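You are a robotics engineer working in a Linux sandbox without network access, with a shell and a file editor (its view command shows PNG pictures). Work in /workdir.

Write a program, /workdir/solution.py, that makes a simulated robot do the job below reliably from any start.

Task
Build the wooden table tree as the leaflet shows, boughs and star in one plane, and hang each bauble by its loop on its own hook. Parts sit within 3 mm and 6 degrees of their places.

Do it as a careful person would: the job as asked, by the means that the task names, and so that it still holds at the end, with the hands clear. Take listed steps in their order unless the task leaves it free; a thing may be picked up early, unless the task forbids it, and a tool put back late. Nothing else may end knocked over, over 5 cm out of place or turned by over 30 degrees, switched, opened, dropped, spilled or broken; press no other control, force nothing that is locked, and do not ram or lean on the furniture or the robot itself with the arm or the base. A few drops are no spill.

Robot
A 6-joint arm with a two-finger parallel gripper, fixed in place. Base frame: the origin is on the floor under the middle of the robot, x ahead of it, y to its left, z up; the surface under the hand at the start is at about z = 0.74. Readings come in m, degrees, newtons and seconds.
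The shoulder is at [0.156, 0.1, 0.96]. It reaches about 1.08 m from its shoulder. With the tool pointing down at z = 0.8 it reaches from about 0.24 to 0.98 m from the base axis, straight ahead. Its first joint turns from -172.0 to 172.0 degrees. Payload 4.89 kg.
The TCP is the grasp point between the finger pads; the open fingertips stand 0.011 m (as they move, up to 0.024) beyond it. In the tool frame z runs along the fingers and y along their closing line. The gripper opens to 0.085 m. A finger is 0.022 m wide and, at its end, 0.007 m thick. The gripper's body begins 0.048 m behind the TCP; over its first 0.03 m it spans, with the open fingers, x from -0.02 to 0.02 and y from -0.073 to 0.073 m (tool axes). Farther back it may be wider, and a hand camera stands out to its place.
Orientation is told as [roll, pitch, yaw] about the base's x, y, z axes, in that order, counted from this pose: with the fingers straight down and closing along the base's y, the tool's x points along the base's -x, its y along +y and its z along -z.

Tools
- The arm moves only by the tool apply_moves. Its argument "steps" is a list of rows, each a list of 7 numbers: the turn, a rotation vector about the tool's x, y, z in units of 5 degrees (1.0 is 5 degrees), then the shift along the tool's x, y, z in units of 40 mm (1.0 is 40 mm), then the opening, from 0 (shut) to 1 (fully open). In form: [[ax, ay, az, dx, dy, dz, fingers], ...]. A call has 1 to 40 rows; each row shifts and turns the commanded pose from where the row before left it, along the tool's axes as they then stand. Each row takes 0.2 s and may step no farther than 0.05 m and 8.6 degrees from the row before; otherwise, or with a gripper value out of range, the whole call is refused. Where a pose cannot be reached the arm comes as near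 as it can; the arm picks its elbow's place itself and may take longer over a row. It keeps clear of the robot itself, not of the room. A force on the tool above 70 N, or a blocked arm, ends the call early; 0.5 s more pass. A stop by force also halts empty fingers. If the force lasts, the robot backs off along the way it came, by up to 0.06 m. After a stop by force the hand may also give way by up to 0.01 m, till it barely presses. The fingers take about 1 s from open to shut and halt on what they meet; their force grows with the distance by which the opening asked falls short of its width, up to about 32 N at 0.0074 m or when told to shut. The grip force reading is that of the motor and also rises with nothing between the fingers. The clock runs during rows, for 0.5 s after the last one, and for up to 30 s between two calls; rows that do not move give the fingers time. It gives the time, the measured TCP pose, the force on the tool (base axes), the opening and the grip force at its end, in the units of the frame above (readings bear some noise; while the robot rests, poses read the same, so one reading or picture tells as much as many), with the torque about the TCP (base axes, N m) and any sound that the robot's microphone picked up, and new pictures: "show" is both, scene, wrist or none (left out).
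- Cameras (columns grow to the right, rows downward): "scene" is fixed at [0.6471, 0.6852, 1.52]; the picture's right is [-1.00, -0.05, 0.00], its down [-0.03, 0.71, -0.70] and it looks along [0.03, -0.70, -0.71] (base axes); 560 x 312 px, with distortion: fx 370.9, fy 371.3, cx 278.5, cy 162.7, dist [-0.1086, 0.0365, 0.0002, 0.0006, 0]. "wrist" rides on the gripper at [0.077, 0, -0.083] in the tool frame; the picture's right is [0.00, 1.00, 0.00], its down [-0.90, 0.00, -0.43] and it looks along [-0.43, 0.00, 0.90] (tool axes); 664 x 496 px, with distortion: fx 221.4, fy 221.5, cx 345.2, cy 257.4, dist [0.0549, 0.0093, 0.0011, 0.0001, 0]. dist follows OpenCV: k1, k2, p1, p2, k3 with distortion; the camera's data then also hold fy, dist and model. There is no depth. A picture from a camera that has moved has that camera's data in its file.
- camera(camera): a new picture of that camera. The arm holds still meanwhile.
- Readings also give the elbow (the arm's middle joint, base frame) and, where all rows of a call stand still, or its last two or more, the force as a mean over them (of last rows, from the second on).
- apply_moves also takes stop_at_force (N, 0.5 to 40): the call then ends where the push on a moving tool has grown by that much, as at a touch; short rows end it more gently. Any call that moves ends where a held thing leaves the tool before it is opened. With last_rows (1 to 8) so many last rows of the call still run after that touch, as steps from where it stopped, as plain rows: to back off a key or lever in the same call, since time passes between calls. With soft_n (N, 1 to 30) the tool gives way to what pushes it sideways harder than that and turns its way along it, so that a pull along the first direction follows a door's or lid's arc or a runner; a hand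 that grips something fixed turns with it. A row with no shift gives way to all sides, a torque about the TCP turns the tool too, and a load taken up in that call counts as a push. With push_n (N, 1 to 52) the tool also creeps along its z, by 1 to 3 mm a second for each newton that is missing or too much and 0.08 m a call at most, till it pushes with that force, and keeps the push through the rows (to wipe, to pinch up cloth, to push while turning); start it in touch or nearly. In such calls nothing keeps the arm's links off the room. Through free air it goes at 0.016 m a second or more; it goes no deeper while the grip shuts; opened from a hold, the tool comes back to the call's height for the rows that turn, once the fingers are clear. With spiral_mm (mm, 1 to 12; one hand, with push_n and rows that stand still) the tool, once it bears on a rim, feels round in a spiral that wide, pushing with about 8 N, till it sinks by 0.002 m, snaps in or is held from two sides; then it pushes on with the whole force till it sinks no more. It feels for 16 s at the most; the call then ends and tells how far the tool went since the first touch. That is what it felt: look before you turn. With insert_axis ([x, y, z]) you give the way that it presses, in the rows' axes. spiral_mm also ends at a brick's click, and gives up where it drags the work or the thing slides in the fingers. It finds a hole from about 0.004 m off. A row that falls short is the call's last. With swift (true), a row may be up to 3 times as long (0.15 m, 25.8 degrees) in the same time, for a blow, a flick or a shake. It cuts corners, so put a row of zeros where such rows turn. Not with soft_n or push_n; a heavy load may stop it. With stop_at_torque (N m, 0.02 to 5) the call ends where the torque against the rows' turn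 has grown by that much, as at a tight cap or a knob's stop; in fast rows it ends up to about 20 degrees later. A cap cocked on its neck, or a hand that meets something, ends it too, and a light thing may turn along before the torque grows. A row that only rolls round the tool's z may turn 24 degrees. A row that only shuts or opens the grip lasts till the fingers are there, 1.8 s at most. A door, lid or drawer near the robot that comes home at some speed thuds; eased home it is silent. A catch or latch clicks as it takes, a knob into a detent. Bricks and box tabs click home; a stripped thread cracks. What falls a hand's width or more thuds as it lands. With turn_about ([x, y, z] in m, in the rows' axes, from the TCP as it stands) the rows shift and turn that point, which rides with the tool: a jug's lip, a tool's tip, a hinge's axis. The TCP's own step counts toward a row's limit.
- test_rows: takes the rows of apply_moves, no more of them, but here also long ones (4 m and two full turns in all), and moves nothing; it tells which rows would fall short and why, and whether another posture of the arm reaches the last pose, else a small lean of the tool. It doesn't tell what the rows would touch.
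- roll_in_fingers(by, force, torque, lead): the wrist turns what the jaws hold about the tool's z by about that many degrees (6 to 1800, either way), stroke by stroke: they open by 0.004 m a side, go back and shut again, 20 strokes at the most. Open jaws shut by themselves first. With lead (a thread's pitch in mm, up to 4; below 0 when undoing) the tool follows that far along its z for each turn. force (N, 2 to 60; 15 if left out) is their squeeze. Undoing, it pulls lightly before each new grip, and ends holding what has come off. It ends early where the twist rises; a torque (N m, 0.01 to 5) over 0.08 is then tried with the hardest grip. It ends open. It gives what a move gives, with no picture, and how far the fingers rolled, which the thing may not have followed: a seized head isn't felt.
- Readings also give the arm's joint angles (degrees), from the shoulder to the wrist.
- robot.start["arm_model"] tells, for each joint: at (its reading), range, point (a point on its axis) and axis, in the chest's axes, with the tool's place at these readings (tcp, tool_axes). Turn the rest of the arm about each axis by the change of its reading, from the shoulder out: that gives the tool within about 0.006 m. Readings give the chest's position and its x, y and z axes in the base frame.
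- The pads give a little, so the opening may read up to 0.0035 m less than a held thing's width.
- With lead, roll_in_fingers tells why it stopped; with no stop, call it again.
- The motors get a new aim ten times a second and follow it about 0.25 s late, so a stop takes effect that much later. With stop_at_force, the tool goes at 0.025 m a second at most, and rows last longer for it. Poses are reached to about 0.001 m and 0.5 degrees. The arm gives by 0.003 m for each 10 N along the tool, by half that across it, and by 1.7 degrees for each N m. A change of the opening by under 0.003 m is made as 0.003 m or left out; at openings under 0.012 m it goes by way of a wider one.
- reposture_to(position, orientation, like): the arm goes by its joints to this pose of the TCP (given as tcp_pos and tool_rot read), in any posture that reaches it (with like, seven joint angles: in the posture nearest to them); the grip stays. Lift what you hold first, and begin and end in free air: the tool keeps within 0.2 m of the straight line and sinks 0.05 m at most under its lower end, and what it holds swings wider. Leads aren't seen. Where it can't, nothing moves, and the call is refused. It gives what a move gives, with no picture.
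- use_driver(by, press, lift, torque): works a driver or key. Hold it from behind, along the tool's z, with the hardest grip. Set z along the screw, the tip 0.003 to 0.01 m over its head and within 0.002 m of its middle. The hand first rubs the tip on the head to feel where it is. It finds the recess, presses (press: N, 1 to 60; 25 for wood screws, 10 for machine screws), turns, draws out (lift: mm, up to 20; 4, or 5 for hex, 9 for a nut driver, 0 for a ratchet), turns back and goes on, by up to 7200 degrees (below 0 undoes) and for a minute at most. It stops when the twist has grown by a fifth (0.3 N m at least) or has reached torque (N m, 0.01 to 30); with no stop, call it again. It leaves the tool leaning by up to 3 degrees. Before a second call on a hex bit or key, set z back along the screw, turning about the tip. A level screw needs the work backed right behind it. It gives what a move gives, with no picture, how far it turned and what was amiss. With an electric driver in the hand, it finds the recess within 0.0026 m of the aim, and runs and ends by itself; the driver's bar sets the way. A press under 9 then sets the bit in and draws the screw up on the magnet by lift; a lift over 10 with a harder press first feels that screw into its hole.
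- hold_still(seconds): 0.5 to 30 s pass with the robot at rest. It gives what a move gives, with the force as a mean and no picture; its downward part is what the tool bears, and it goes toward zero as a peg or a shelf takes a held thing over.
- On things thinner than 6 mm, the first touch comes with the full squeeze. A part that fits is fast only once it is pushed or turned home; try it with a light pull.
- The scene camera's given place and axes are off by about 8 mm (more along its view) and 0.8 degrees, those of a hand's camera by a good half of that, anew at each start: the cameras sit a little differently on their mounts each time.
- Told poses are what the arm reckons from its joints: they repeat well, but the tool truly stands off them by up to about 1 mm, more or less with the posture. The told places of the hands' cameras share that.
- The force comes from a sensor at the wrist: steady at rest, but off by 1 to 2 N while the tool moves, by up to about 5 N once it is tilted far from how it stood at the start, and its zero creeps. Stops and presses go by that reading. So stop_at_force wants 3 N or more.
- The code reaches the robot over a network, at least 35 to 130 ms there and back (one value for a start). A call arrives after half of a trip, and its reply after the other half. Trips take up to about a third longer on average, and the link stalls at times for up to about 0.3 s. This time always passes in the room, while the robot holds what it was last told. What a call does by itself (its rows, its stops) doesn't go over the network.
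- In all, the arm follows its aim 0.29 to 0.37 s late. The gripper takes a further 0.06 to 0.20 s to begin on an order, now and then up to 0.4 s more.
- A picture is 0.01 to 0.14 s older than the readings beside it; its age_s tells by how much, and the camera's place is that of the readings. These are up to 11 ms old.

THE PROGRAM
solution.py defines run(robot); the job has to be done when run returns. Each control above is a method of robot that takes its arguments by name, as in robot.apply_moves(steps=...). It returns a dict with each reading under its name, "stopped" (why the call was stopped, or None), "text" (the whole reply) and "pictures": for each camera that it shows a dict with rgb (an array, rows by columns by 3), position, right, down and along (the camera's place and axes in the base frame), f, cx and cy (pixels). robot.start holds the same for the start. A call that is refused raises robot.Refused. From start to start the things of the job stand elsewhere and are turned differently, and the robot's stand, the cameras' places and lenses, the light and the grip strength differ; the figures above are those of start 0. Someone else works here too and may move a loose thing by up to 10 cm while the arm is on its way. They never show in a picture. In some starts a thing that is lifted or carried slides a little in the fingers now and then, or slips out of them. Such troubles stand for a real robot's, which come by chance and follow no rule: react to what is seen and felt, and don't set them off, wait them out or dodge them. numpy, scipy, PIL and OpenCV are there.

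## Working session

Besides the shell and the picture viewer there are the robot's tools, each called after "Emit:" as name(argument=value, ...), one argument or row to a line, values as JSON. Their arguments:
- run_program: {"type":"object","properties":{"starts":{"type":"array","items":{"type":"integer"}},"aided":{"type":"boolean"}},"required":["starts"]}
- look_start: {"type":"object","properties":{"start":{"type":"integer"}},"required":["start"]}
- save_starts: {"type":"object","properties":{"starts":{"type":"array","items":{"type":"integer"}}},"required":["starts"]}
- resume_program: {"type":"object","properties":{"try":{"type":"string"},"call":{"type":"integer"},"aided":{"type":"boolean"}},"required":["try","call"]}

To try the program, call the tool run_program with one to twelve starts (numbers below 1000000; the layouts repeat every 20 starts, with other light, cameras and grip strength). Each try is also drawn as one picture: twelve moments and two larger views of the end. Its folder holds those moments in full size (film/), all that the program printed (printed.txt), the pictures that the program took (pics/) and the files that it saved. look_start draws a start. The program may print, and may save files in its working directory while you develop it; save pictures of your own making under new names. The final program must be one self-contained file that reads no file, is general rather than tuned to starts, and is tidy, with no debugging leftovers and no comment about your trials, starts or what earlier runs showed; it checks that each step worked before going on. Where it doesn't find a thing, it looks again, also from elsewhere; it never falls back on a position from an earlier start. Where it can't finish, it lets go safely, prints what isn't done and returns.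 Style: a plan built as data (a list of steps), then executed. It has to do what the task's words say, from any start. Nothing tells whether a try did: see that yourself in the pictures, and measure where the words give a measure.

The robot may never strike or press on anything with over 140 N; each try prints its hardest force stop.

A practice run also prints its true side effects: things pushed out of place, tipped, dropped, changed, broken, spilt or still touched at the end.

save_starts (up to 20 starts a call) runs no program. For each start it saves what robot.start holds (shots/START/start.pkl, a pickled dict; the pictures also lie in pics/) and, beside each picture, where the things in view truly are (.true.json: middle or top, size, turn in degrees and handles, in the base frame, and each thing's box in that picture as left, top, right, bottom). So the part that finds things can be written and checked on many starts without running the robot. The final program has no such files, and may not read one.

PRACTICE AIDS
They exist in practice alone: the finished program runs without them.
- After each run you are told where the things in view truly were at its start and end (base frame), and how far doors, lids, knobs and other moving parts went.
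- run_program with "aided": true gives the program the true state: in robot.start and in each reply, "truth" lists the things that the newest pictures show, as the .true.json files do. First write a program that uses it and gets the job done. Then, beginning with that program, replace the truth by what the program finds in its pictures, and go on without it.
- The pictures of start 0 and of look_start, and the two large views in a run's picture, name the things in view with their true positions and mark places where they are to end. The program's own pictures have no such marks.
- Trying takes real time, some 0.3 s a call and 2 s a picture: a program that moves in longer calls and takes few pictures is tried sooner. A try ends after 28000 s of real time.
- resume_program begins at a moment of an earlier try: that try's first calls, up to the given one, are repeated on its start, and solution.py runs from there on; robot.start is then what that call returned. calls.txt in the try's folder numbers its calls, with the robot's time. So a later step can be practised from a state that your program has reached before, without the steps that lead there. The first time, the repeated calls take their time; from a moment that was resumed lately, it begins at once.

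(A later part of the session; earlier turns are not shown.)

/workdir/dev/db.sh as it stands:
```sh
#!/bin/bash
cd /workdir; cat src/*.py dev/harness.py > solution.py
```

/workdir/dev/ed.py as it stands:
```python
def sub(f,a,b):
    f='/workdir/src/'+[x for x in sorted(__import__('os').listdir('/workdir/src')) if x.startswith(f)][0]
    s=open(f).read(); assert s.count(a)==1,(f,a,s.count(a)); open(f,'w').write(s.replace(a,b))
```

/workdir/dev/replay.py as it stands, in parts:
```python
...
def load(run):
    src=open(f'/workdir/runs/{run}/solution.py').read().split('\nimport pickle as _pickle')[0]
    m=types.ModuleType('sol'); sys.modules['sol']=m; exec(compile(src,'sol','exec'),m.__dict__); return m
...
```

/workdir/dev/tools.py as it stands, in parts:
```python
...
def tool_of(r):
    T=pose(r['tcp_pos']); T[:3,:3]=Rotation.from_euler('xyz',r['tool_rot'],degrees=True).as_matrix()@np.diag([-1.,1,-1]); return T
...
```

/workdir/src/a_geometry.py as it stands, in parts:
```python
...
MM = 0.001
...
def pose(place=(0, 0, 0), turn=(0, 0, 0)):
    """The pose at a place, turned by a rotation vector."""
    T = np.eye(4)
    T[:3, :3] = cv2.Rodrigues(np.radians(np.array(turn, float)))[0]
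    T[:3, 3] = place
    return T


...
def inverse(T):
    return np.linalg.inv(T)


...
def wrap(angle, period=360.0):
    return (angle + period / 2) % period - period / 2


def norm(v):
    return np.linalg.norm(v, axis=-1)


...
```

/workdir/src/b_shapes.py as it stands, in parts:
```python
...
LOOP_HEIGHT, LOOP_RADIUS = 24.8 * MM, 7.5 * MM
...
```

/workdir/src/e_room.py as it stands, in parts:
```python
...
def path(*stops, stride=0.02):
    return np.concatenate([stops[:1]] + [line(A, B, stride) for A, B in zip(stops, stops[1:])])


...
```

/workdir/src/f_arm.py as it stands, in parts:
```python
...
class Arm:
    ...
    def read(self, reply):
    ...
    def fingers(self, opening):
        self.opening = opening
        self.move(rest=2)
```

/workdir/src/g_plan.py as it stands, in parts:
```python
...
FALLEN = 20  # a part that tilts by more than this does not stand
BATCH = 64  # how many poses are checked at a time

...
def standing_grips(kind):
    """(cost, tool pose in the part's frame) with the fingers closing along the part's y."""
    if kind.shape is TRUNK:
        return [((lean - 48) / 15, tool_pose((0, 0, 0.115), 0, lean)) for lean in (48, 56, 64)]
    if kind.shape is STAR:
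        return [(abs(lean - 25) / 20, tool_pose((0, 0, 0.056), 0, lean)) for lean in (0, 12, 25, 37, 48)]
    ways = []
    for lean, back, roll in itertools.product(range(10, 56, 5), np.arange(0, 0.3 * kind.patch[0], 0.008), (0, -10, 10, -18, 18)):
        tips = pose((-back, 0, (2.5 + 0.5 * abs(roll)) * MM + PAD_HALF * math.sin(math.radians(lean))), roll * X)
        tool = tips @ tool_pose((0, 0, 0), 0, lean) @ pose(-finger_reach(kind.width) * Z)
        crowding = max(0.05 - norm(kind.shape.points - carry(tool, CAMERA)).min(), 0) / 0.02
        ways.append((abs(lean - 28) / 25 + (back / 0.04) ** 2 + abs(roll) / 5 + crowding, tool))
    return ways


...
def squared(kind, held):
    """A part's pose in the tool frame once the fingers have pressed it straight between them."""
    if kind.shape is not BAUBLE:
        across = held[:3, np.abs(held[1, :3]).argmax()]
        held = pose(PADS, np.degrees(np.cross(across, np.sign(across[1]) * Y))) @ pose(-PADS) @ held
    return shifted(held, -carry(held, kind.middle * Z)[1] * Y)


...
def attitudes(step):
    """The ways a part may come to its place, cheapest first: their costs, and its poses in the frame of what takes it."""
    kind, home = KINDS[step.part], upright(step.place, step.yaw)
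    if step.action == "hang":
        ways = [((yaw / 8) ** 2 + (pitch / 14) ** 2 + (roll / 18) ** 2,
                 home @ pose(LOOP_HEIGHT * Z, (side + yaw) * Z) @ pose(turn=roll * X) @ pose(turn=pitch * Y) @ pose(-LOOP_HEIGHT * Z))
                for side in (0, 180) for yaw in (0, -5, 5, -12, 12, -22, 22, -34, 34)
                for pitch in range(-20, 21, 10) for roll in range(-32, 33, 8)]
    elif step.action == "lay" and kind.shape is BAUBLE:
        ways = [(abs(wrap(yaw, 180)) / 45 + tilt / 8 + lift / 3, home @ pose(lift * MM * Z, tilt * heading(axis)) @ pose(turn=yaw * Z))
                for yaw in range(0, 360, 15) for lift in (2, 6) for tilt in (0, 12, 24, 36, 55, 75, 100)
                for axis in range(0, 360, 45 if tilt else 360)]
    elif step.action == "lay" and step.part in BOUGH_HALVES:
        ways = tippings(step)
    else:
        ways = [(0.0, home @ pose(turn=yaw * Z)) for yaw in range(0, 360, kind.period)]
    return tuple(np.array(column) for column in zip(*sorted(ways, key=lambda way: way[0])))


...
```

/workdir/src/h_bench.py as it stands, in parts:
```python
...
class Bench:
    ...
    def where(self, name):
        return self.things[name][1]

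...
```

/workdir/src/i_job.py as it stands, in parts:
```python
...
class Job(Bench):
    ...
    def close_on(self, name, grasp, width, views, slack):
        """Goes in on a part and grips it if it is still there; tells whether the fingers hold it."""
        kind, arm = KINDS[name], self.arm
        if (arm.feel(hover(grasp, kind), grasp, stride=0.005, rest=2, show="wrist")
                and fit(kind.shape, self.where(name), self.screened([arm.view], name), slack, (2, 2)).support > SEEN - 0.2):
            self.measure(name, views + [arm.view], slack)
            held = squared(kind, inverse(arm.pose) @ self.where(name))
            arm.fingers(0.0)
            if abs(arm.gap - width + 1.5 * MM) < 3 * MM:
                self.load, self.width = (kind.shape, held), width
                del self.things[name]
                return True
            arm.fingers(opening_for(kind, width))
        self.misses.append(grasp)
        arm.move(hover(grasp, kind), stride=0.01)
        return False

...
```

```bash
cd /workdir && sed -n 76,182p runs/035_start142/trace.txt | cut -c1-185; python3 - <<'EOF'
import pickle
L=pickle.load(open('/workdir/runs/035_start142/log.pkl','rb'))
for r in L[36:86]:
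    t=[t for t in r.get('truth',[]) if 'long' in t['name']]; u=[t for t in r.get('truth',[]) if 'stepped' in t['name']]
    if t and r.get('pictures'): print(r['n'],t[0]['centre'],t[0]['yaw'],t[0]['tilt'],'|',u and (u[0]['centre'],u[0]['yaw'],u[0]['tilt']))
EOF
```

```text
== seat long bough after #37
  way seat long bough cost 0.04 lean 30 grip [44.36 -0.   29.27] att [0. 0. 0.] 0.0s
    #38 t=116.5 13r {'show': 'wrist'} [781.3 166.6 918.6] F[-0.5, 0.5, -1.8] gap 0.0 stopped in row 5: the held thing left the tool; the commanded pose is now the measured one  
!! seat: stopped in row 5: the held thing left the tool; the commanded pose is now the measured one
    #39 t=117.9 3r  [781.2 166.3 918.9] F[0.0, 0.5, -1.3] gap 0.0   
== set_down long bough after #39
    #40 t=119.6 2r  [781.2 166.3 918.9] F[0.3, 0.2, -1.4] gap 0.0445   
    #41 t=121.5 6r  [762.7 189.9 970.8] F[0.2, 0.1, -1.4] gap 0.0445   
== seek long bough after #41
== find_fallen long bough after #41
    #42 t=123.0 4r {'show': 'wrist'} [ 752.8  178.1 1015.2] F[-0.4, 0.5, -1.7] gap 0.0445   
    #43 t=125.6 9r {'show': 'wrist'} [ 736.4  119.1 1014.5] F[-1.5, 0.8, -2.5] gap 0.0445   
    #44 t=128.1 9r {'show': 'wrist'} [ 770.9   67.7 1015. ] F[-0.9, 0.1, -2.1] gap 0.0445   
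  sightings ['[800.45 165.3  740.  ] yaw 138.00 up [0. 0.]', '[761.45 201.3  740.  ] yaw 150.00 up [0. 0.]', '[668.45 150.3  766.  ] yaw 120.00 up [0. 0.]', '[710.45 192.3  740.  ] yaw 
    #45 t=133.3 15r {'show': 'wrist'} [772.6 186.2 935. ] F[-0.2, -0.2, -1.8] gap 0.0445   
    #46 t=136.2 11r {'show': 'wrist'} [765.6 158.  935.5] F[-1.3, 0.5, -2.1] gap 0.0445   
    #47 t=139.2 11r {'show': 'wrist'} [783.7 133.3 935.2] F[-0.9, 0.1, -2.2] gap 0.0445   
  sightings ['[800.45 165.3  740.  ] yaw 138.00 up [0. 0.]', '[704.45 168.3  766.  ] yaw 0.00 up [0. 0.]', '[704.45  96.3  766.  ] yaw 120.00 up [0. 0.]'] 1.3s
  fit15 long bough v3 sup 0.84 moved [ 0.67 -0.2   0.47] [-0.1   0.2   0.79] -> [799.35 163.88 740.47] yaw 138.79 up [-0.21  0.06]
  way seat long bough cost 7.40 lean 21 grip [-60.27  -7.48  36.42] att [  0.   0. 180.] 1.3s
== take long bough after #47
  way seat long bough cost 7.40 lean 21 grip [-60.27  -7.48  36.42] att [  0.   0. 180.] 1.3s
    #48 t=157.0 22r {'show': 'wrist'} [821.   97.6 840.7] F[2.3, -0.4, 0.7] gap 0.0445   
    #49 t=158.6 4r {'show': 'wrist'} [850.1 130.5 826.6] F[2.1, -0.6, 0.7] gap 0.0445   
  fit16 long bough v2 sup 0.74 moved [ 0.73  0.3  -0.9 ] [-0.58 -0.25 -0.16] -> [798.61 164.14 739.57] yaw 138.63 up [-0.41 -0.54]
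    #50 t=162.4 15r {'stop_at_force': 3.5, 'show': 'wrist'} [848.3 129.8 776.3] F[2.0, -1.0, 0.8] gap 0.0445   
  fit17 long bough v1 sup 0.76 moved [ 0.08 -0.28  0.38] [-0.17 -0.13 -0.05] -> [798.73 164.39 739.96] yaw 138.58 up [-0.43 -0.76]
  fit18 long bough v3 sup 0.74 moved [ 0.14 -0.15  0.22] [-0.11 -0.12 -0.05] -> [798.6  164.34 739.8 ] yaw 138.59 up [-0.4 -0.7]
    #51 t=164.5 2r  [848.3 129.8 776.8] F[2.0, -0.8, 2.6] gap 0.0255   
    #52 t=166.4 6r  [848.2 129.7 826.6] F[2.8, -0.5, -0.1] gap 0.0255   
== seat long bough after #52
  way seat long bough cost 0.04 lean 10 grip [-60.03  -0.12  37.2 ] att [  0.   0. 180.] 0.0s
    #53 t=174.3 35r {'show': 'wrist'} [ 676.3   24.1 1079.3] F[0.8, 0.1, -0.8] gap 0.0251   
    #54 t=176.3 6r {'show': 'wrist'} [ 530.9  -13.8 1078.4] F[1.1, -0.6, -1.0] gap 0.0251   
  fit19 long bough v2 sup 0.54 moved [-0.16 -3.97 -0.47] [-8.72 -0.12 -1.17] -> [-52.74  -4.06  47.12] yaw -178.82 up [-9.43  9.  ]
  fit20 long bough v2 sup 0.57 moved [-0.03 -4.01  0.36] [-8.9  -0.17 -1.18] -> [-52.83  -4.1   47.32] yaw -178.82 up [-9.37  9.18]
  load  [-0.16 -3.97 -0.47] [-8.72 -0.12 -1.17]
  fit21 TRUNK v2 sup 0.91 moved [ 0.24  0.26 -0.02] [ 0.07 -0.03  0.14] -> [618.68 -54.04 745.98] yaw 104.45 up [0.04 0.05]
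  way seat long bough cost 0.04 lean 13 grip [-59.8   -3.13  37.85] att [  0.   0. 180.] 0.0s
    #55 t=179.7 4r  [ 601.6    2.8 1079.9] F[0.1, 0.2, -1.5] gap 0.0251   
    #56 t=185.8 29r {'stop_at_force': 3.5} [600.9   2.2 955. ] F[-0.1, 0.1, -2.1] gap 0.0251 stopped in row 28: the force on the tool changed by as much as was asked; the commanded pose
    #57 t=187.2 3r {'show': 'wrist'} [600.9   2.3 955.3] F[-0.3, 0.0, -2.2] gap 0.0251   
  fit22 long bough v1 sup 0.46 moved [-0.18 -0.27  0.04] [-1.4  -0.49 -0.02] -> [-52.57  -4.31  47.01] yaw -178.89 up [-8.93 10.39]
  fit23 long bough v1 sup 0.70 moved [-0.43 -2.98  0.13] [-4.22  0.57 -1.53] -> [-55.73  -6.97  40.84] yaw -177.22 up [-1.87 13.11]
  load SLID [ 1.98 -3.89  6.15] [-3.93 -7.67 -3.15]
~~ tight #58 [('trunk', -2, -4)] 4
    #58 t=189.7 3r  [599.1   0.1 966.7] F[-0.1, 0.4, -1.9] gap 0.0251   
    #59 t=190.8 2r  [600.3  -0.7 965.5] F[-0.7, 0.3, -2.0] gap 0.0251   
    #60 t=196.3 24r {'stop_at_force': 3.5} [ 599.9    0.1 1082. ] F[-0.6, 0.5, -2.2] gap 0.0251   
!! seat: the long bough does not go in
    #61 t=197.6 3r  [ 599.9    0.1 1081.9] F[-0.5, 0.2, -2.4] gap 0.0251   
  way seat long bough None 0.0s
  way lay long bough cost 0.03 lean 13 grip [-56.89  -4.96  39.51] att [  0.     0.   -50.55] 0.1s
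  way lay long bough cost 1.01 lean 13 grip [-56.89  -4.96  39.51] att [  0.   0. -15.] 0.1s
== lay long bough after #61
  way lay long bough cost 0.03 lean 13 grip [-56.89  -4.96  39.51] att [  0.     0.   -50.55] 0.0s
    #62 t=202.4 19r {'show': 'wrist'} [815.1 213.9 843.4] F[-0.9, 0.2, -2.2] gap 0.0251   
  fit24 long bough v1 sup 0.67 moved [-0.66  0.13 -0.45] [-0.47  1.13  0.25] -> [-55.06  -6.91  41.3 ] yaw -177.20 up [-3.02 13.52]
  fit25 long bough v1 sup 0.77 moved [-0.3   0.04  0.19] [-0.42 -0.3  -0.06] -> [-54.71  -6.88  41.61] yaw -177.23 up [-3.92 13.54]
  load  [-1.    0.23 -0.76] [-0.54  2.03  0.49]
  way lay long bough cost 0.03 lean 14 grip [-57.33  -5.07  38.21] att [  0.     0.   -50.55] 0.0s
    #63 t=204.8 1r  [814.3 213.4 843.3] F[-0.8, -0.3, -1.8] gap 0.0251   
    #64 t=209.5 20r {'stop_at_force': 3.5} [815.8 214.8 785.6] F[-0.9, 0.2, -2.3] gap 0.0251   
    #65 t=212.4 11r {'stop_at_force': 3.5} [816.  213.8 778.1] F[-0.9, 0.2, -1.3] gap 0.0251 stopped in row 11: the force on the tool changed by as much as was asked; the commanded pose
== let_go long bough after #65
    #66 t=213.7 2r  [816.  213.7 778.1] F[-1.1, 0.4, -1.6] gap 0.0289   
    #67 t=215.8 7r {'show': 'wrist'} [802.3 207.2 836.6] F[-1.1, -0.3, -1.4] gap 0.0289   
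== seek long bough after #67
    #68 t=219.0 12r {'show': 'wrist'} [851.9 174.9 883.9] F[-0.6, 0.3, -1.5] gap 0.0289   
    #69 t=222.6 14r {'show': 'wrist'} [883.5 178.6 880.4] F[-0.6, 0.0, -0.8] gap 0.0289   
    #70 t=226.3 14r {'show': 'wrist'} [854.1 168.4 884.5] F[-1.2, -0.3, -1.6] gap 0.0289   
  fit26 long bough v3 sup 0.83 moved [-0.25 -0.79 -1.79] [0.11 0.12 0.22] -> [856.16 172.89 740.21] yaw 129.67 up [0.01 0.16]
  way seat long bough cost 0.79 lean 30 grip [44.28  0.   29.28] att [0. 0. 0.] 0.3s
== take long bough after #70
  way seat long bough cost 0.79 lean 30 grip [44.28  0.   29.28] att [0. 0. 0.] 0.3s
    #71 t=236.9 27r {'show': 'wrist'} [861.7 236.1 819. ] F[-0.2, 0.5, -1.0] gap 0.0437   
    #72 t=238.4 4r {'show': 'wrist'} [827.7 207.2 819.1] F[0.0, 0.6, -1.1] gap 0.0437   
  fit27 long bough v2 sup 0.82 moved [-0.51  0.07 -0.03] [-0.35 -0.12 -0.03] -> [856.43 172.45 740.19] yaw 129.64 up [-0.18 -0.16]
    #73 t=242.4 15r {'stop_at_force': 3.5, 'show': 'wrist'} [828.3 206.5 769.9] F[0.2, 0.4, -1.0] gap 0.0437   
  fit28 long bough v1 sup 0.83 moved [ 0.14 -0.08  0.37] [-0.11  0.01  0.11] -> [856.41 172.61 740.56] yaw 129.76 up [-0.28 -0.22]
  fit29 long bough v3 sup 0.82 moved [-0.02  0.01  0.02] [ 0.01 -0.01  0.02] -> [856.44 172.43 740.21] yaw 129.66 up [-0.17 -0.16]
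    #74 t=244.5 2r  [828.3 206.5 770. ] F[0.4, 0.2, -0.5] gap 0.0239   
    #75 t=246.4 6r  [827.9 206.4 820.1] F[-0.3, 0.5, -1.7] gap 0.0239   
== seat long bough after #75
  way seat long bough cost 0.04 lean 30 grip [44.2  -0.   29.67] att [0. 0. 0.] 0.0s
    #76 t=249.9 13r {'show': 'wrist'} [ 680.     8.3 1071.2] F[0.6, 0.4, -0.8] gap 0.0239   
    #77 t=252.0 6r {'show': 'wrist'} [ 535.2  -30.1 1071.6] F[1.1, -0.2, -0.6] gap 0.0239   
  fit30 long bough v2 sup 0.86 moved [ 0.01  0.27 -0.25] [-0.53 -0.08  0.23] -> [-23.46  -0.27  47.94] yaw -0.26 up [-28.56  -0.53]
  fit31 long bough v2 sup 0.86 moved [-0.53  0.38  3.57] [-0.35  2.21  0.18] -> [-23.34  -0.38  48.09] yaw -0.20 up [-28.66  -0.35]
  load  [ 0.01  0.27 -0.25] [-0.53 -0.08  0.23]
  fit32 TRUNK v2 sup 0.90 moved [-0.54 -0.24 -0.18] [-0.01  0.02 -0.12] -> [619.05 -54.5  745.8 ] yaw 104.32 up [0.02 0.06]
  way seat long bough cost 0.04 lean 30 grip [44.23 -0.72 29.85] att [0. 0. 0.] 0.0s
    #78 t=255.5 4r  [ 609.2  -10.2 1072. ] F[0.6, 0.3, -0.6] gap 0.0239   
    #79 t=262.0 29r {'stop_at_force': 3.5} [608.2 -12.8 929.4] F[1.1, 0.2, -0.6] gap 0.0239   
    #80 t=263.3 3r {'show': 'wrist'} [608.2 -12.8 929.4] F[1.4, 0.5, -0.5] gap 0.0239   
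  fit33 long bough v1 sup 0.84 moved [-0.31 -0.27  0.08] [ 0.25 -0.09 -0.05] -> [-23.77   0.01  48.01] yaw -0.21 up [-28.64  -0.28]
  fit34 long bough v1 sup 0.83 moved [-0.33 -0.27  0.14] [ 0.25 -0.05 -0.05] -> [-23.82   0.01  47.98] yaw -0.20 up [-28.6   -0.28]
  load  [-0.31 -0.27  0.08] [ 0.25 -0.09 -0.05]
    #81 t=265.4 2r  [608.2 -11.3 924. ] F[0.9, 0.1, -0.4] gap 0.0239   
    #82 t=267.9 9r {'stop_at_force': 5.0} [608.2 -11.  914. ] F[1.4, 0.5, -0.1] gap 0.0239   
    #83 t=271.5 14r {'stop_at_force': 5.0} [607.9 -10.9 861.5] F[1.7, 0.1, 0.3] gap 0.0239   
    #84 t=273.8 7r {'stop_at_force': 7.5} [607.9 -10.5 857.7] F[1.9, 0.1, 2.1] gap 0.0239 stopped in row 7: the force on the tool changed by as much as was asked; the commanded pose now
    #85 t=275.1 3r {'show': 'wrist'} [607.9 -10.4 857.7] F[1.9, -0.1, 1.7] gap 0.0239   
  fit35 long bough v1 sup 0.80 moved [-0.    0.53 -0.05] [-0.19  0.11 -0.02] -> [-23.75  -0.52  48.06] yaw -0.18 up [-28.54  -0.47]
  fit36 long bough v1 sup 0.81 moved [ 0.4   0.58 -2.02] [-0.1  -1.06 -0.05] -> [-23.77  -0.56  48.04] yaw -0.16 up [-28.52  -0.37]
  load  [-0.    0.53 -0.05] [-0.19  0.11 -0.02]
== let_go long bough after #85
38 [0.8, 0.164, 0.757] -41.0 0 | ([0.619, -0.054, 0.879], -74.0, 0)
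42 [0.8, 0.164, 0.757] -41.0 0 | ([0.619, -0.054, 0.879], -74.0, 0)
43 [0.8, 0.164, 0.757] -41.0 0 | ([0.619, -0.054, 0.879], -74.0, 0)
44 [0.8, 0.164, 0.757] -41.0 0 | ([0.619, -0.054, 0.879], -74.0, 0)
45 [0.8, 0.164, 0.757] -41.0 0 | ([0.619, -0.054, 0.879], -74.0, 0)
46 [0.8, 0.164, 0.757] -41.0 0 | ([0.619, -0.054, 0.879], -74.0, 0)
47 [0.8, 0.164, 0.757] -41.0 0 | ([0.619, -0.054, 0.879], -74.0, 0)
48 [0.8, 0.164, 0.757] -41.0 0 | ([0.619, -0.054, 0.879], -74.0, 0)
49 [0.8, 0.164, 0.757] -41.0 0 | ([0.619, -0.054, 0.879], -74.0, 0)
50 [0.8, 0.164, 0.757] -41.0 0 | ([0.619, -0.054, 0.879], -74.0, 0)
53 [0.688, -0.034, 1.059] 101.0 16 | ([0.619, -0.054, 0.879], -74.0, 0)
54 [0.543, -0.072, 1.058] 101.0 16 | ([0.619, -0.054, 0.879], -74.0, 0)
57 [0.617, -0.055, 0.94] 102.0 7 | ([0.618, -0.055, 0.879], -74.0, 1)
62 [0.855, 0.174, 0.82] 130.0 2 | ([0.62, -0.054, 0.879], -74.0, 0)
67 [0.857, 0.173, 0.757] 130.0 0 | ([0.62, -0.054, 0.879], -74.0, 0)
68 [0.857, 0.173, 0.757] 130.0 0 | ([0.62, -0.054, 0.879], -74.0, 0)
69 [0.857, 0.173, 0.757] 130.0 0 | ([0.62, -0.054, 0.879], -74.0, 0)
70 [0.857, 0.173, 0.757] 130.0 0 | ([0.62, -0.054, 0.879], -74.0, 0)
71 [0.857, 0.173, 0.757] 130.0 0 | ([0.62, -0.054, 0.879], -74.0, 0)
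72 [0.857, 0.173, 0.757] 130.0 0 | ([0.62, -0.054, 0.879], -74.0, 0)
73 [0.857, 0.173, 0.757] 130.0 0 | ([0.62, -0.054, 0.879], -74.0, 0)
76 [0.691, -0.034, 1.058] 105.0 1 | ([0.62, -0.054, 0.879], -74.0, 0)
77 [0.546, -0.073, 1.059] 104.0 0 | ([0.62, -0.054, 0.879], -74.0, 0)
80 [0.619, -0.055, 0.916] 104.0 0 | ([0.62, -0.054, 0.879], -74.0, 0)
85 [0.619, -0.053, 0.845] 104.0 1 | ([0.619, -0.053, 0.879], -75.0, 1)
```

```bash
cd /workdir && cat > dev/t65.py <<'EOF'
exec(open('/workdir/dev/tools.py').read())
gaps=collections.defaultdict(list)
for run in sorted(os.path.basename(p) for p in glob.glob('/workdir/runs/0*_start*') if os.path.basename(p)[:3] in('025','026','027','028','029','030','031','032','033','034','035')):
    try: L=pickle.load(open(f'/workdir/runs/{run}/log.pkl','rb'))
    except Exception: continue
    for i,r in enumerate(L):
        if r['call']=='apply_moves' and r['args']['steps'][-1][6]==0 and i>1 and L[i-1]['call']=='apply_moves' and L[i-1]['args']['steps'][-1][6]>0:
            T=tool_of(r); roll=math.degrees(math.asin(T[2,1])); w=min((14,16,24,28,34,56.6),key=lambda w:abs(w-r['finger_gap']*1000))
            if abs(roll)<5: gaps[w].append(r['finger_gap']*1000-w); continue
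            near=lambda r:min([t for t in r.get('truth',[]) if 'bough' in t['name']] or [None],key=lambda t:0 if t is None else norm(np.array(t['centre'])-r['tcp_pos']))
            nx=next(q for q in L[i+1:] if q.get('pictures')); a,b=near(L[i-1]),near(nx)
            print(run,i,'roll %.0f'%roll,'gap',r['finger_gap'],nx['finger_gap'],a and (a['name'],a['tilt']),'->',b and b['tilt'],'roll then %.0f'%math.degrees(math.asin(tool_of(nx)[2,1])))
for w,g in gaps.items(): print(w,len(g),np.percentile(g,(0,1,50,99,100)))
EOF
python3 dev/t65.py 2>&1 | tail -30
```

```text
025_start67 188 roll 9 gap 0.0 0.0 ('short fir bough', 0) -> 0 roll then 9
027_start83 35 roll 10 gap 0.0241 0.0241 ('long fir bough', 0) -> 1 roll then -0
028_start103 36 roll 10 gap 0.0239 0.0239 ('long fir bough', 0) -> 0 roll then -0
028_start95 81 roll 10 gap 0.024 0.024 ('short fir bough', 0) -> 0 roll then -0
032_start104 188 roll -10 gap 0.0239 0.0239 ('short fir bough', 0) -> 3 roll then -0
033_start112 90 roll -10 gap 0.0349 0.0349 ('medium fir bough', 90) -> 126 roll then -45
033_start116 124 roll -11 gap 0.0245 0.0241 ('long fir bough', 0) -> 8 roll then -0
034_start123 36 roll 10 gap 0.024 0.024 ('long fir bough', 0) -> 4 roll then -0
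035_start135 75 roll 10 gap 0.0239 0.0239 ('short fir bough', 0) -> 0 roll then -0
035_start142 51 roll 18 gap 0.0255 0.0251 ('long fir bough', 0) -> 16 roll then 0
035_start143 35 roll 10 gap 0.024 0.024 ('long fir bough', 0) -> 0 roll then 0
16 82 [-0.4 -0.4  0.   0.1  0.1]
24 241 [-0.1 -0.1  0.   0.2  0.2]
14 126 [-14.   -14.   -12.15   0.1    0.1 ]
28 330 [-0.5  -0.5   0.    0.17  0.2 ]
34 25 [-0.2 -0.2  0.   0.1  0.1]
```

```bash
cd /workdir && python3 - <<'EOF'
exec(open('dev/ed.py').read())
sub('i_',"""            held = squared(kind, inverse(arm.pose) @ self.where(name))
            arm.fingers(0.0)
            if abs(arm.gap - width + 1.5 * MM) < 3 * MM:
                self.load, self.width = (kind.shape, held), width
""","""            held = inverse(arm.pose) @ self.where(name)
            arm.fingers(0.0)
            if abs(arm.gap - width + MM) < 3.5 * MM:
                cocked = arm.gap > width + 0.4 * MM
                self.load, self.width = (kind.shape, held if cocked else squared(kind, held)), width
""")
EOF
cat > dev/t66.py <<'EOF'
exec(open('/workdir/dev/tools.py').read())
import re
R=[]
for run in sorted(os.path.basename(p) for p in glob.glob('/workdir/runs/0*_start*') if os.path.basename(p)[:3] in sys.argv[1:]):
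    L=pickle.load(open(f'/workdir/runs/{run}/log.pkl','rb')); tr=open(f'/workdir/runs/{run}/trace.txt').read()
    for m in re.finditer(r'== let_go (\w+) bauble (\d) after #(\d+)',tr):
        n=int(m[3]); w=[x for x in re.finditer(r'way hang .* cost (\S+) lean (\S+) .* att \[(.*?)\]',tr[:m.start()])][-1]
        A=pose(turn=[float(x) for x in w[3].split()]); A=A if A[0,0]>0 else pose(turn=180*Z)@A
        e=Rotation.from_matrix(A[:3,:3]).as_euler('ZXY',degrees=True)
        p=np.array(L[n]['tcp_pos']); key={'red':'long','silver':'medium','blue':'short'}[m[1]]
        def st(r):
            b=[t for t in r.get('truth',[]) if 'looped' in t['name'] and norm(np.array(t['centre'])-p)<.03]; return b[0] if b else None
        by=[t['yaw'] for r in L[n:] for t in r.get('truth',[]) if key+' fir' in t['name']]
        before=next((st(r) for r in L[n::-1] if r.get('pictures')),None); after=[st(r) for r in L[n+1:] if r.get('pictures') and st(r)]
        if not(by and after and before): continue
        R.append((run,m[1],m[2],float(w[1]),e.round(0),wrap(before['yaw']-by[0],180),before['tilt'],wrap(after[0]['yaw']-by[0],180),wrap(after[-1]['yaw']-by[-1],180),after[-1]['tilt']))
print(len(R),'twist pct',np.percentile([abs(r[8]) for r in R],(50,75,90,95,100)),'tilt',np.percentile([r[9] for r in R],(50,90,100)))
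for r in R:
    if abs(r[8])>5 or r[9]>5: print(r)
for roll in (0,8,16,24,32):
    S=[r for r in R if abs(abs(r[4][1])-roll)<1]
    if S: print('roll',roll,len(S),'rms twist',np.sqrt(np.mean([r[8]**2 for r in S])).round(1))
pickle.dump(R,open('/tmp/tw.pkl','wb'))
EOF
python3 dev/t66.py 028 034 035 2>&1 | cut -c1-150 | tail -40
```

```text
200 twist pct [ 1.    2.    4.    6.05 82.  ] tilt [1. 2. 6.]
('028_start102', 'red', '2', 0.66, array([-5., -8., -0.]), -6.0, 7, -8.0, -8.0, 2)
('028_start103', 'red', '1', 0.0, array([-0.,  0.,  0.]), -1.0, 1, 0.0, 78.0, 1)
('028_start103', 'red', '2', 2.78, array([ -5.,  24., -10.]), -10.0, 26, 4.0, 82.0, 2)
('034_start123', 'red', '2', 0.81, array([  0.,   8., -10.]), 0.0, 12, 7.0, 7.0, 0)
('034_start125', 'red', '1', 0.59, array([-5.,  8.,  0.]), -5.0, 7, -6.0, -6.0, 1)
('034_start126', 'red', '2', 0.66, array([-5., -8.,  0.]), -7.0, 8, -10.0, -10.0, 0)
('034_start129', 'blue', '1', 0.09, array([-0.,  0.,  0.]), -5.0, 1, -7.0, -7.0, 3)
('034_start131', 'red', '2', 0.65, array([-5., -8., -0.]), -7.0, 8, -9.0, -9.0, 1)
('035_start132', 'silver', '2', 0.07, array([-0.,  0.,  0.]), -5.0, 0, -6.0, -6.0, 1)
('035_start136', 'red', '2', 1.78, array([  5., -16.,  10.]), 3.0, 18, 10.0, 10.0, 2)
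('035_start136', 'silver', '2', 0.08, array([-0.,  0.,  0.]), 0.0, 1, -3.0, -3.0, 6)
('035_start142', 'red', '2', 3.24, array([ 0., 32., -0.]), 0.0, 32, 11.0, 11.0, 3)
('035_start143', 'red', '2', 3.06, array([-12.,   8., -10.]), -12.0, 12, -7.0, -7.0, 1)
roll 0 167 rms twist 6.4
roll 8 28 rms twist 4.2
roll 16 2 rms twist 7.4
roll 24 2 rms twist 58.0
roll 32 1 rms twist 11.0
```

View /workdir/runs/035_start142/film.png

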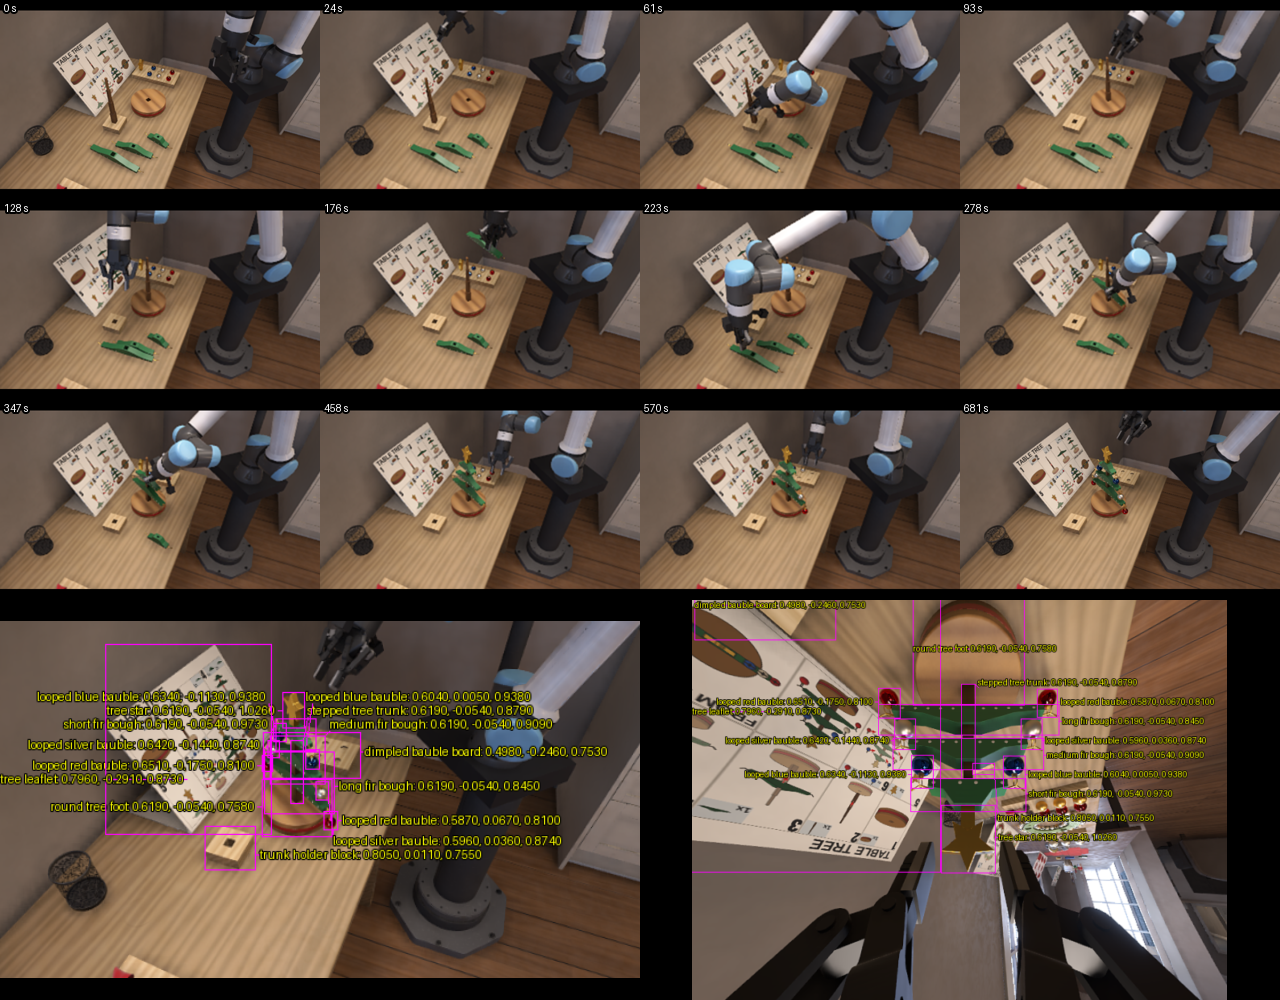

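```bash
cd /workdir && python3 - <<'EOF'
s=open('dev/t66.py').read()
s=s.replace("A=A if A[0,0]>0 else pose(turn=180*Z)@A\n","A=A if m[2]=='1' else pose(turn=180*Z)@A; A=A if A[0,0]>0 else A@pose(turn=180*Z)\n")
s=s[:s.index("print(len(R)")]+'''
R=[r for r in R if r[0]!='028_start103' or 1]
G=collections.defaultdict(list)
for r in R:
    y,ro,p=r[4]; sg=np.sign(ro) or np.sign(y) or 1
    G[(ro*sg+0,p+0,y*sg+0)].append((int(r[5]*sg),int(r[7]*sg)))
for k in sorted(G):
    v=np.array(G[k]); print('roll,pitch,yaw',tuple(map(int,k)),len(v),'before %.1f+-%.1f change %.1f+-%.1f'%(v[:,0].mean(),v[:,0].std(),(v[:,1]-v[:,0]).mean(),(v[:,1]-v[:,0]).std()),G[k] if len(v)<9 else '')
'''
open('dev/t67.py','w').write(s)
EOF
python3 dev/t67.py 022 023 024 027 028 034 035 2>&1 | cut -c1-190 | tail -50
```

```text
roll,pitch,yaw (0, -10, 0) 1 before 0.0+-0.0 change 2.0+-0.0 [(0, 2)]
roll,pitch,yaw (0, 0, 0) 344 before -0.6+-1.3 change 0.0+-1.1 
roll,pitch,yaw (0, 0, 12) 4 before 10.5+-2.1 change 0.5+-1.1 [(8, 10), (9, 8), (12, 13), (13, 13)]
roll,pitch,yaw (0, 10, 0) 9 before -0.1+-1.1 change -0.9+-1.9 
roll,pitch,yaw (8, -10, -12) 1 before -12.0+-0.0 change 5.0+-0.0 [(-12, -7)]
roll,pitch,yaw (8, -10, -5) 1 before -7.0+-0.0 change 6.0+-0.0 [(-7, -1)]
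roll,pitch,yaw (8, -10, 0) 1 before 0.0+-0.0 change 7.0+-0.0 [(0, 7)]
roll,pitch,yaw (8, 0, -12) 1 before -13.0+-0.0 change -1.0+-0.0 [(-13, -14)]
roll,pitch,yaw (8, 0, -5) 4 before -5.0+-1.6 change 0.2+-1.9 [(-4, -3), (-7, -10), (-6, -4), (-3, -2)]
roll,pitch,yaw (8, 0, 0) 34 before -0.2+-1.1 change 0.0+-1.5 
roll,pitch,yaw (8, 0, 5) 3 before 6.0+-0.8 change 1.7+-0.5 [(6, 8), (5, 6), (7, 9)]
roll,pitch,yaw (8, 0, 12) 1 before 14.0+-0.0 change 0.0+-0.0 [(14, 14)]
roll,pitch,yaw (8, 10, 0) 7 before 2.3+-1.7 change -4.3+-4.5 [(4, -8), (1, -8), (3, 3), (2, -4), (3, 0), (-1, 0), (4, 3)]
roll,pitch,yaw (16, -10, 0) 1 before -3.0+-0.0 change 6.0+-0.0 [(-3, 3)]
roll,pitch,yaw (16, 0, 0) 2 before 0.0+-1.0 change -2.5+-0.5 [(1, -2), (-1, -3)]
roll,pitch,yaw (16, 10, -5) 1 before -3.0+-0.0 change -7.0+-0.0 [(-3, -10)]
roll,pitch,yaw (24, -10, -12) 1 before -16.0+-0.0 change 20.0+-0.0 [(-16, 4)]
roll,pitch,yaw (24, -10, -5) 1 before -10.0+-0.0 change 14.0+-0.0 [(-10, 4)]
roll,pitch,yaw (24, 0, 0) 2 before -0.5+-0.5 change 0.5+-0.5 [(0, 0), (-1, 0)]
roll,pitch,yaw (32, -20, 12) 1 before 0.0+-0.0 change 39.0+-0.0 [(0, 39)]
roll,pitch,yaw (32, -10, -12) 1 before -19.0+-0.0 change 24.0+-0.0 [(-19, 5)]
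roll,pitch,yaw (32, 0, 0) 1 before 0.0+-0.0 change 11.0+-0.0 [(0, 11)]
```

```bash
cd /workdir && python3 - <<'EOF'
exec(open('dev/ed.py').read())
sub('g_',"""        ways = [((yaw / 8) ** 2 + (pitch / 14) ** 2 + (roll / 18) ** 2,
                 home @ pose(LOOP_HEIGHT * Z, (side + yaw) * Z) @ pose(turn=roll * X) @ pose(turn=pitch * Y) @ pose(-LOOP_HEIGHT * Z))
                for side in (0, 180) for yaw in (0, -5, 5, -12, 12, -22, 22, -34, 34)
                for pitch in range(-20, 21, 10) for roll in range(-32, 33, 8)]
""","""        ways = []
        for side, twist, pitch, roll in itertools.product((0, 180), TWISTS, range(-20, 21, 10), range(-32, 33, 8)):
            yaw = twist + 0.06 * roll * pitch  # a bauble that is let go aslant both ways turns as it swings down
            about_loop = pose(LOOP_HEIGHT * Z, (side + yaw) * Z) @ pose(turn=roll * X) @ pose(turn=pitch * Y)
            cost = abs(twist) / 2.5 + (yaw / 15) ** 2 + (pitch / 14) ** 2 + (roll / 18) ** 2
            ways.append((cost, home @ about_loop @ pose(-LOOP_HEIGHT * Z)))
""")
sub('g_',"BATCH = 64 ","TWISTS = (0, -3, 3, -10, 10, -20, 20, -32, 32)  # by how much a bauble's loop may end askew on its hook\nBATCH = 64 ")
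EOF
cat dev/t51.py; (timeout 550 python3 dev/t51.py 0 & timeout 550 python3 dev/t51.py 1; wait) 2>&1 | cut -c1-200 | tail -24
```

```text
exec(open('/workdir/dev/t16.py').read().split("if __name__")[0])
for n in range(int(sys.argv[1]),20,2):
    best=None; t0=time.time()
    for plane in (0,90):
        W=world(n); out=f'{n:2d} {plane:2d} '; tot=0
        for s in PLAN:
            k=KINDS[s.part]; w=best_way(s,W,grips(k,W[s.part][1])); tot+=100 if w is None else w[0]**2
            if w is None: out+=' -- '
            elif s.action=='hang':
                y,r,p=Rotation.from_matrix(w[2][:3,:3]).as_euler('ZXY',degrees=True)
                out+=f' {w[0]:.1f}'+(f'(g{wrap(yaw_of(w[1].tool),180):.0f} l{lean(w[1].tool)} y{wrap(y,180):.0f} r{r:.0f} p{p:.0f})' if w[0]>.4 else '')
            W[s.part]=(k.shape,W[s.onto][1]@upright(s.place,plane if s.part=='trunk' else 0))
        if best is None or tot<best[0]: best=(tot,out)
    print(best[1],f'{time.time()-t0:.0f}s',flush=True)
 0 90  0.2 0.2 0.2 0.2 0.2 0.2 4s
 1  0  0.9(g0 l20 y0 r8 p0) 0.4(g0 l30 y0 r-8 p0) 0.4(g-0 l30 y0 r-8 p0) 0.2 0.4(g-0 l30 y0 r-8 p0) 0.2 4s
 2  0  0.8(g-0 l20 y0 r8 p0) 0.2 0.2 0.2 0.2 0.2 4s
 4 90  0.2 0.2 0.2 0.2 0.2 0.2 11s
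 3 90  0.2 3.0(g0 l25 y-7 r16 p-10) 0.2 0.5(g0 l25 y0 r-8 p0) 0.2 0.3 16s
 6 90  0.6(g0 l25 y0 r-8 p0) 0.3 0.5(g-0 l30 y0 r8 p0) 0.2 0.5(g-0 l30 y0 r8 p0) 0.2 3s
 5  0  0.6(g0 l20 y0 r0 p0) 0.3 0.3 0.3 0.2 0.3 3s
 7 90  0.4(g-0 l30 y0 r-8 p0) 0.2 0.4(g-0 l30 y0 r-8 p0) 0.2 0.2 0.2 6s
 8  0  0.2 1.9(g20 l40 y0 r8 p0) 0.2 0.3 0.2 0.2 18s
10 90  1.2(g-10 l35 y0 r-8 p0) 0.7(g-0 l30 y0 r0 p10) 0.3 0.2 0.3 0.2 8s
 9 90  2.5(g-10 l30 y-10 r16 p-10) 0.2 0.3 0.2 0.3 0.2 19s
12 90  0.3 0.2 0.3 0.2 0.3 0.2 4s
11 90  0.8(g0 l20 y0 r8 p0) 0.2 0.2 0.2 0.2 0.2 5s
13  0  0.5(g0 l25 y0 r8 p0) 0.2 0.2 0.2 1.7(g20 l40 y0 r0 p0) 0.2 7s
15 90  0.5(g-0 l30 y0 r-8 p0) 0.2 0.5(g-0 l30 y0 r-8 p0) 0.2 0.2 0.2 5s
14  0  0.2 0.2 0.2 0.2 0.2 0.2 16s
17  0  0.2 0.2 0.2 0.2 0.3 0.3 11s
16 90  0.2 1.1(g10 l40 y0 r0 p0) 0.2 0.2 0.2 0.2 17s
18 90  0.8(g-0 l30 y0 r0 p10) 0.2 0.5(g-0 l30 y0 r8 p0) 0.2 0.3 0.2 23s
19  0  0.6(g0 l35 y0 r0 p0) 0.2 0.5(g0 l25 y0 r8 p0) 0.2 0.3 0.2 33s
```

```bash
cd /workdir && bash dev/db.sh && cat src/*.py > /tmp/clean.py && python3 - <<'EOF'
import ast,re,collections
s=open('/tmp/clean.py').read(); t=ast.parse(s)
names=collections.Counter(re.findall(r'[A-Za-z_][A-Za-z_0-9]*',s))
defs=set()
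for n in ast.walk(t):
    if isinstance(n,(ast.FunctionDef,ast.ClassDef)): defs.add(n.name)
    if isinstance(n,ast.Name) and isinstance(n.ctx,ast.Store): defs.add(n.id)
    if isinstance(n,ast.Attribute) and isinstance(n.ctx,ast.Store): defs.add(n.attr)
    if isinstance(n,ast.alias): defs.add((n.asname or n.name).split('.')[0])
    if isinstance(n,ast.arg): defs.add(n.arg)
print('once:',[d for d in defs if names[d]==1])
for f in ast.walk(t):
    if isinstance(f,ast.FunctionDef):
        st={n.id for n in ast.walk(f) if isinstance(n,ast.Name) and isinstance(n.ctx,ast.Store)}|{a.arg for a in f.args.args}
        ld={n.id for n in ast.walk(f) if isinstance(n,ast.Name) and isinstance(n.ctx,ast.Load)}
        if st-ld-{'_','self'}: print(f.name,st-ld-{'_','self'})
L=s.split('\n'); print(len(L),collections.Counter(len(l)//10*10 for l in L if len(l)>100))
EOF
```

```text
once: ['FOOT_RADIUS']
1825 Counter({110: 78, 100: 77, 120: 29, 130: 9})
```

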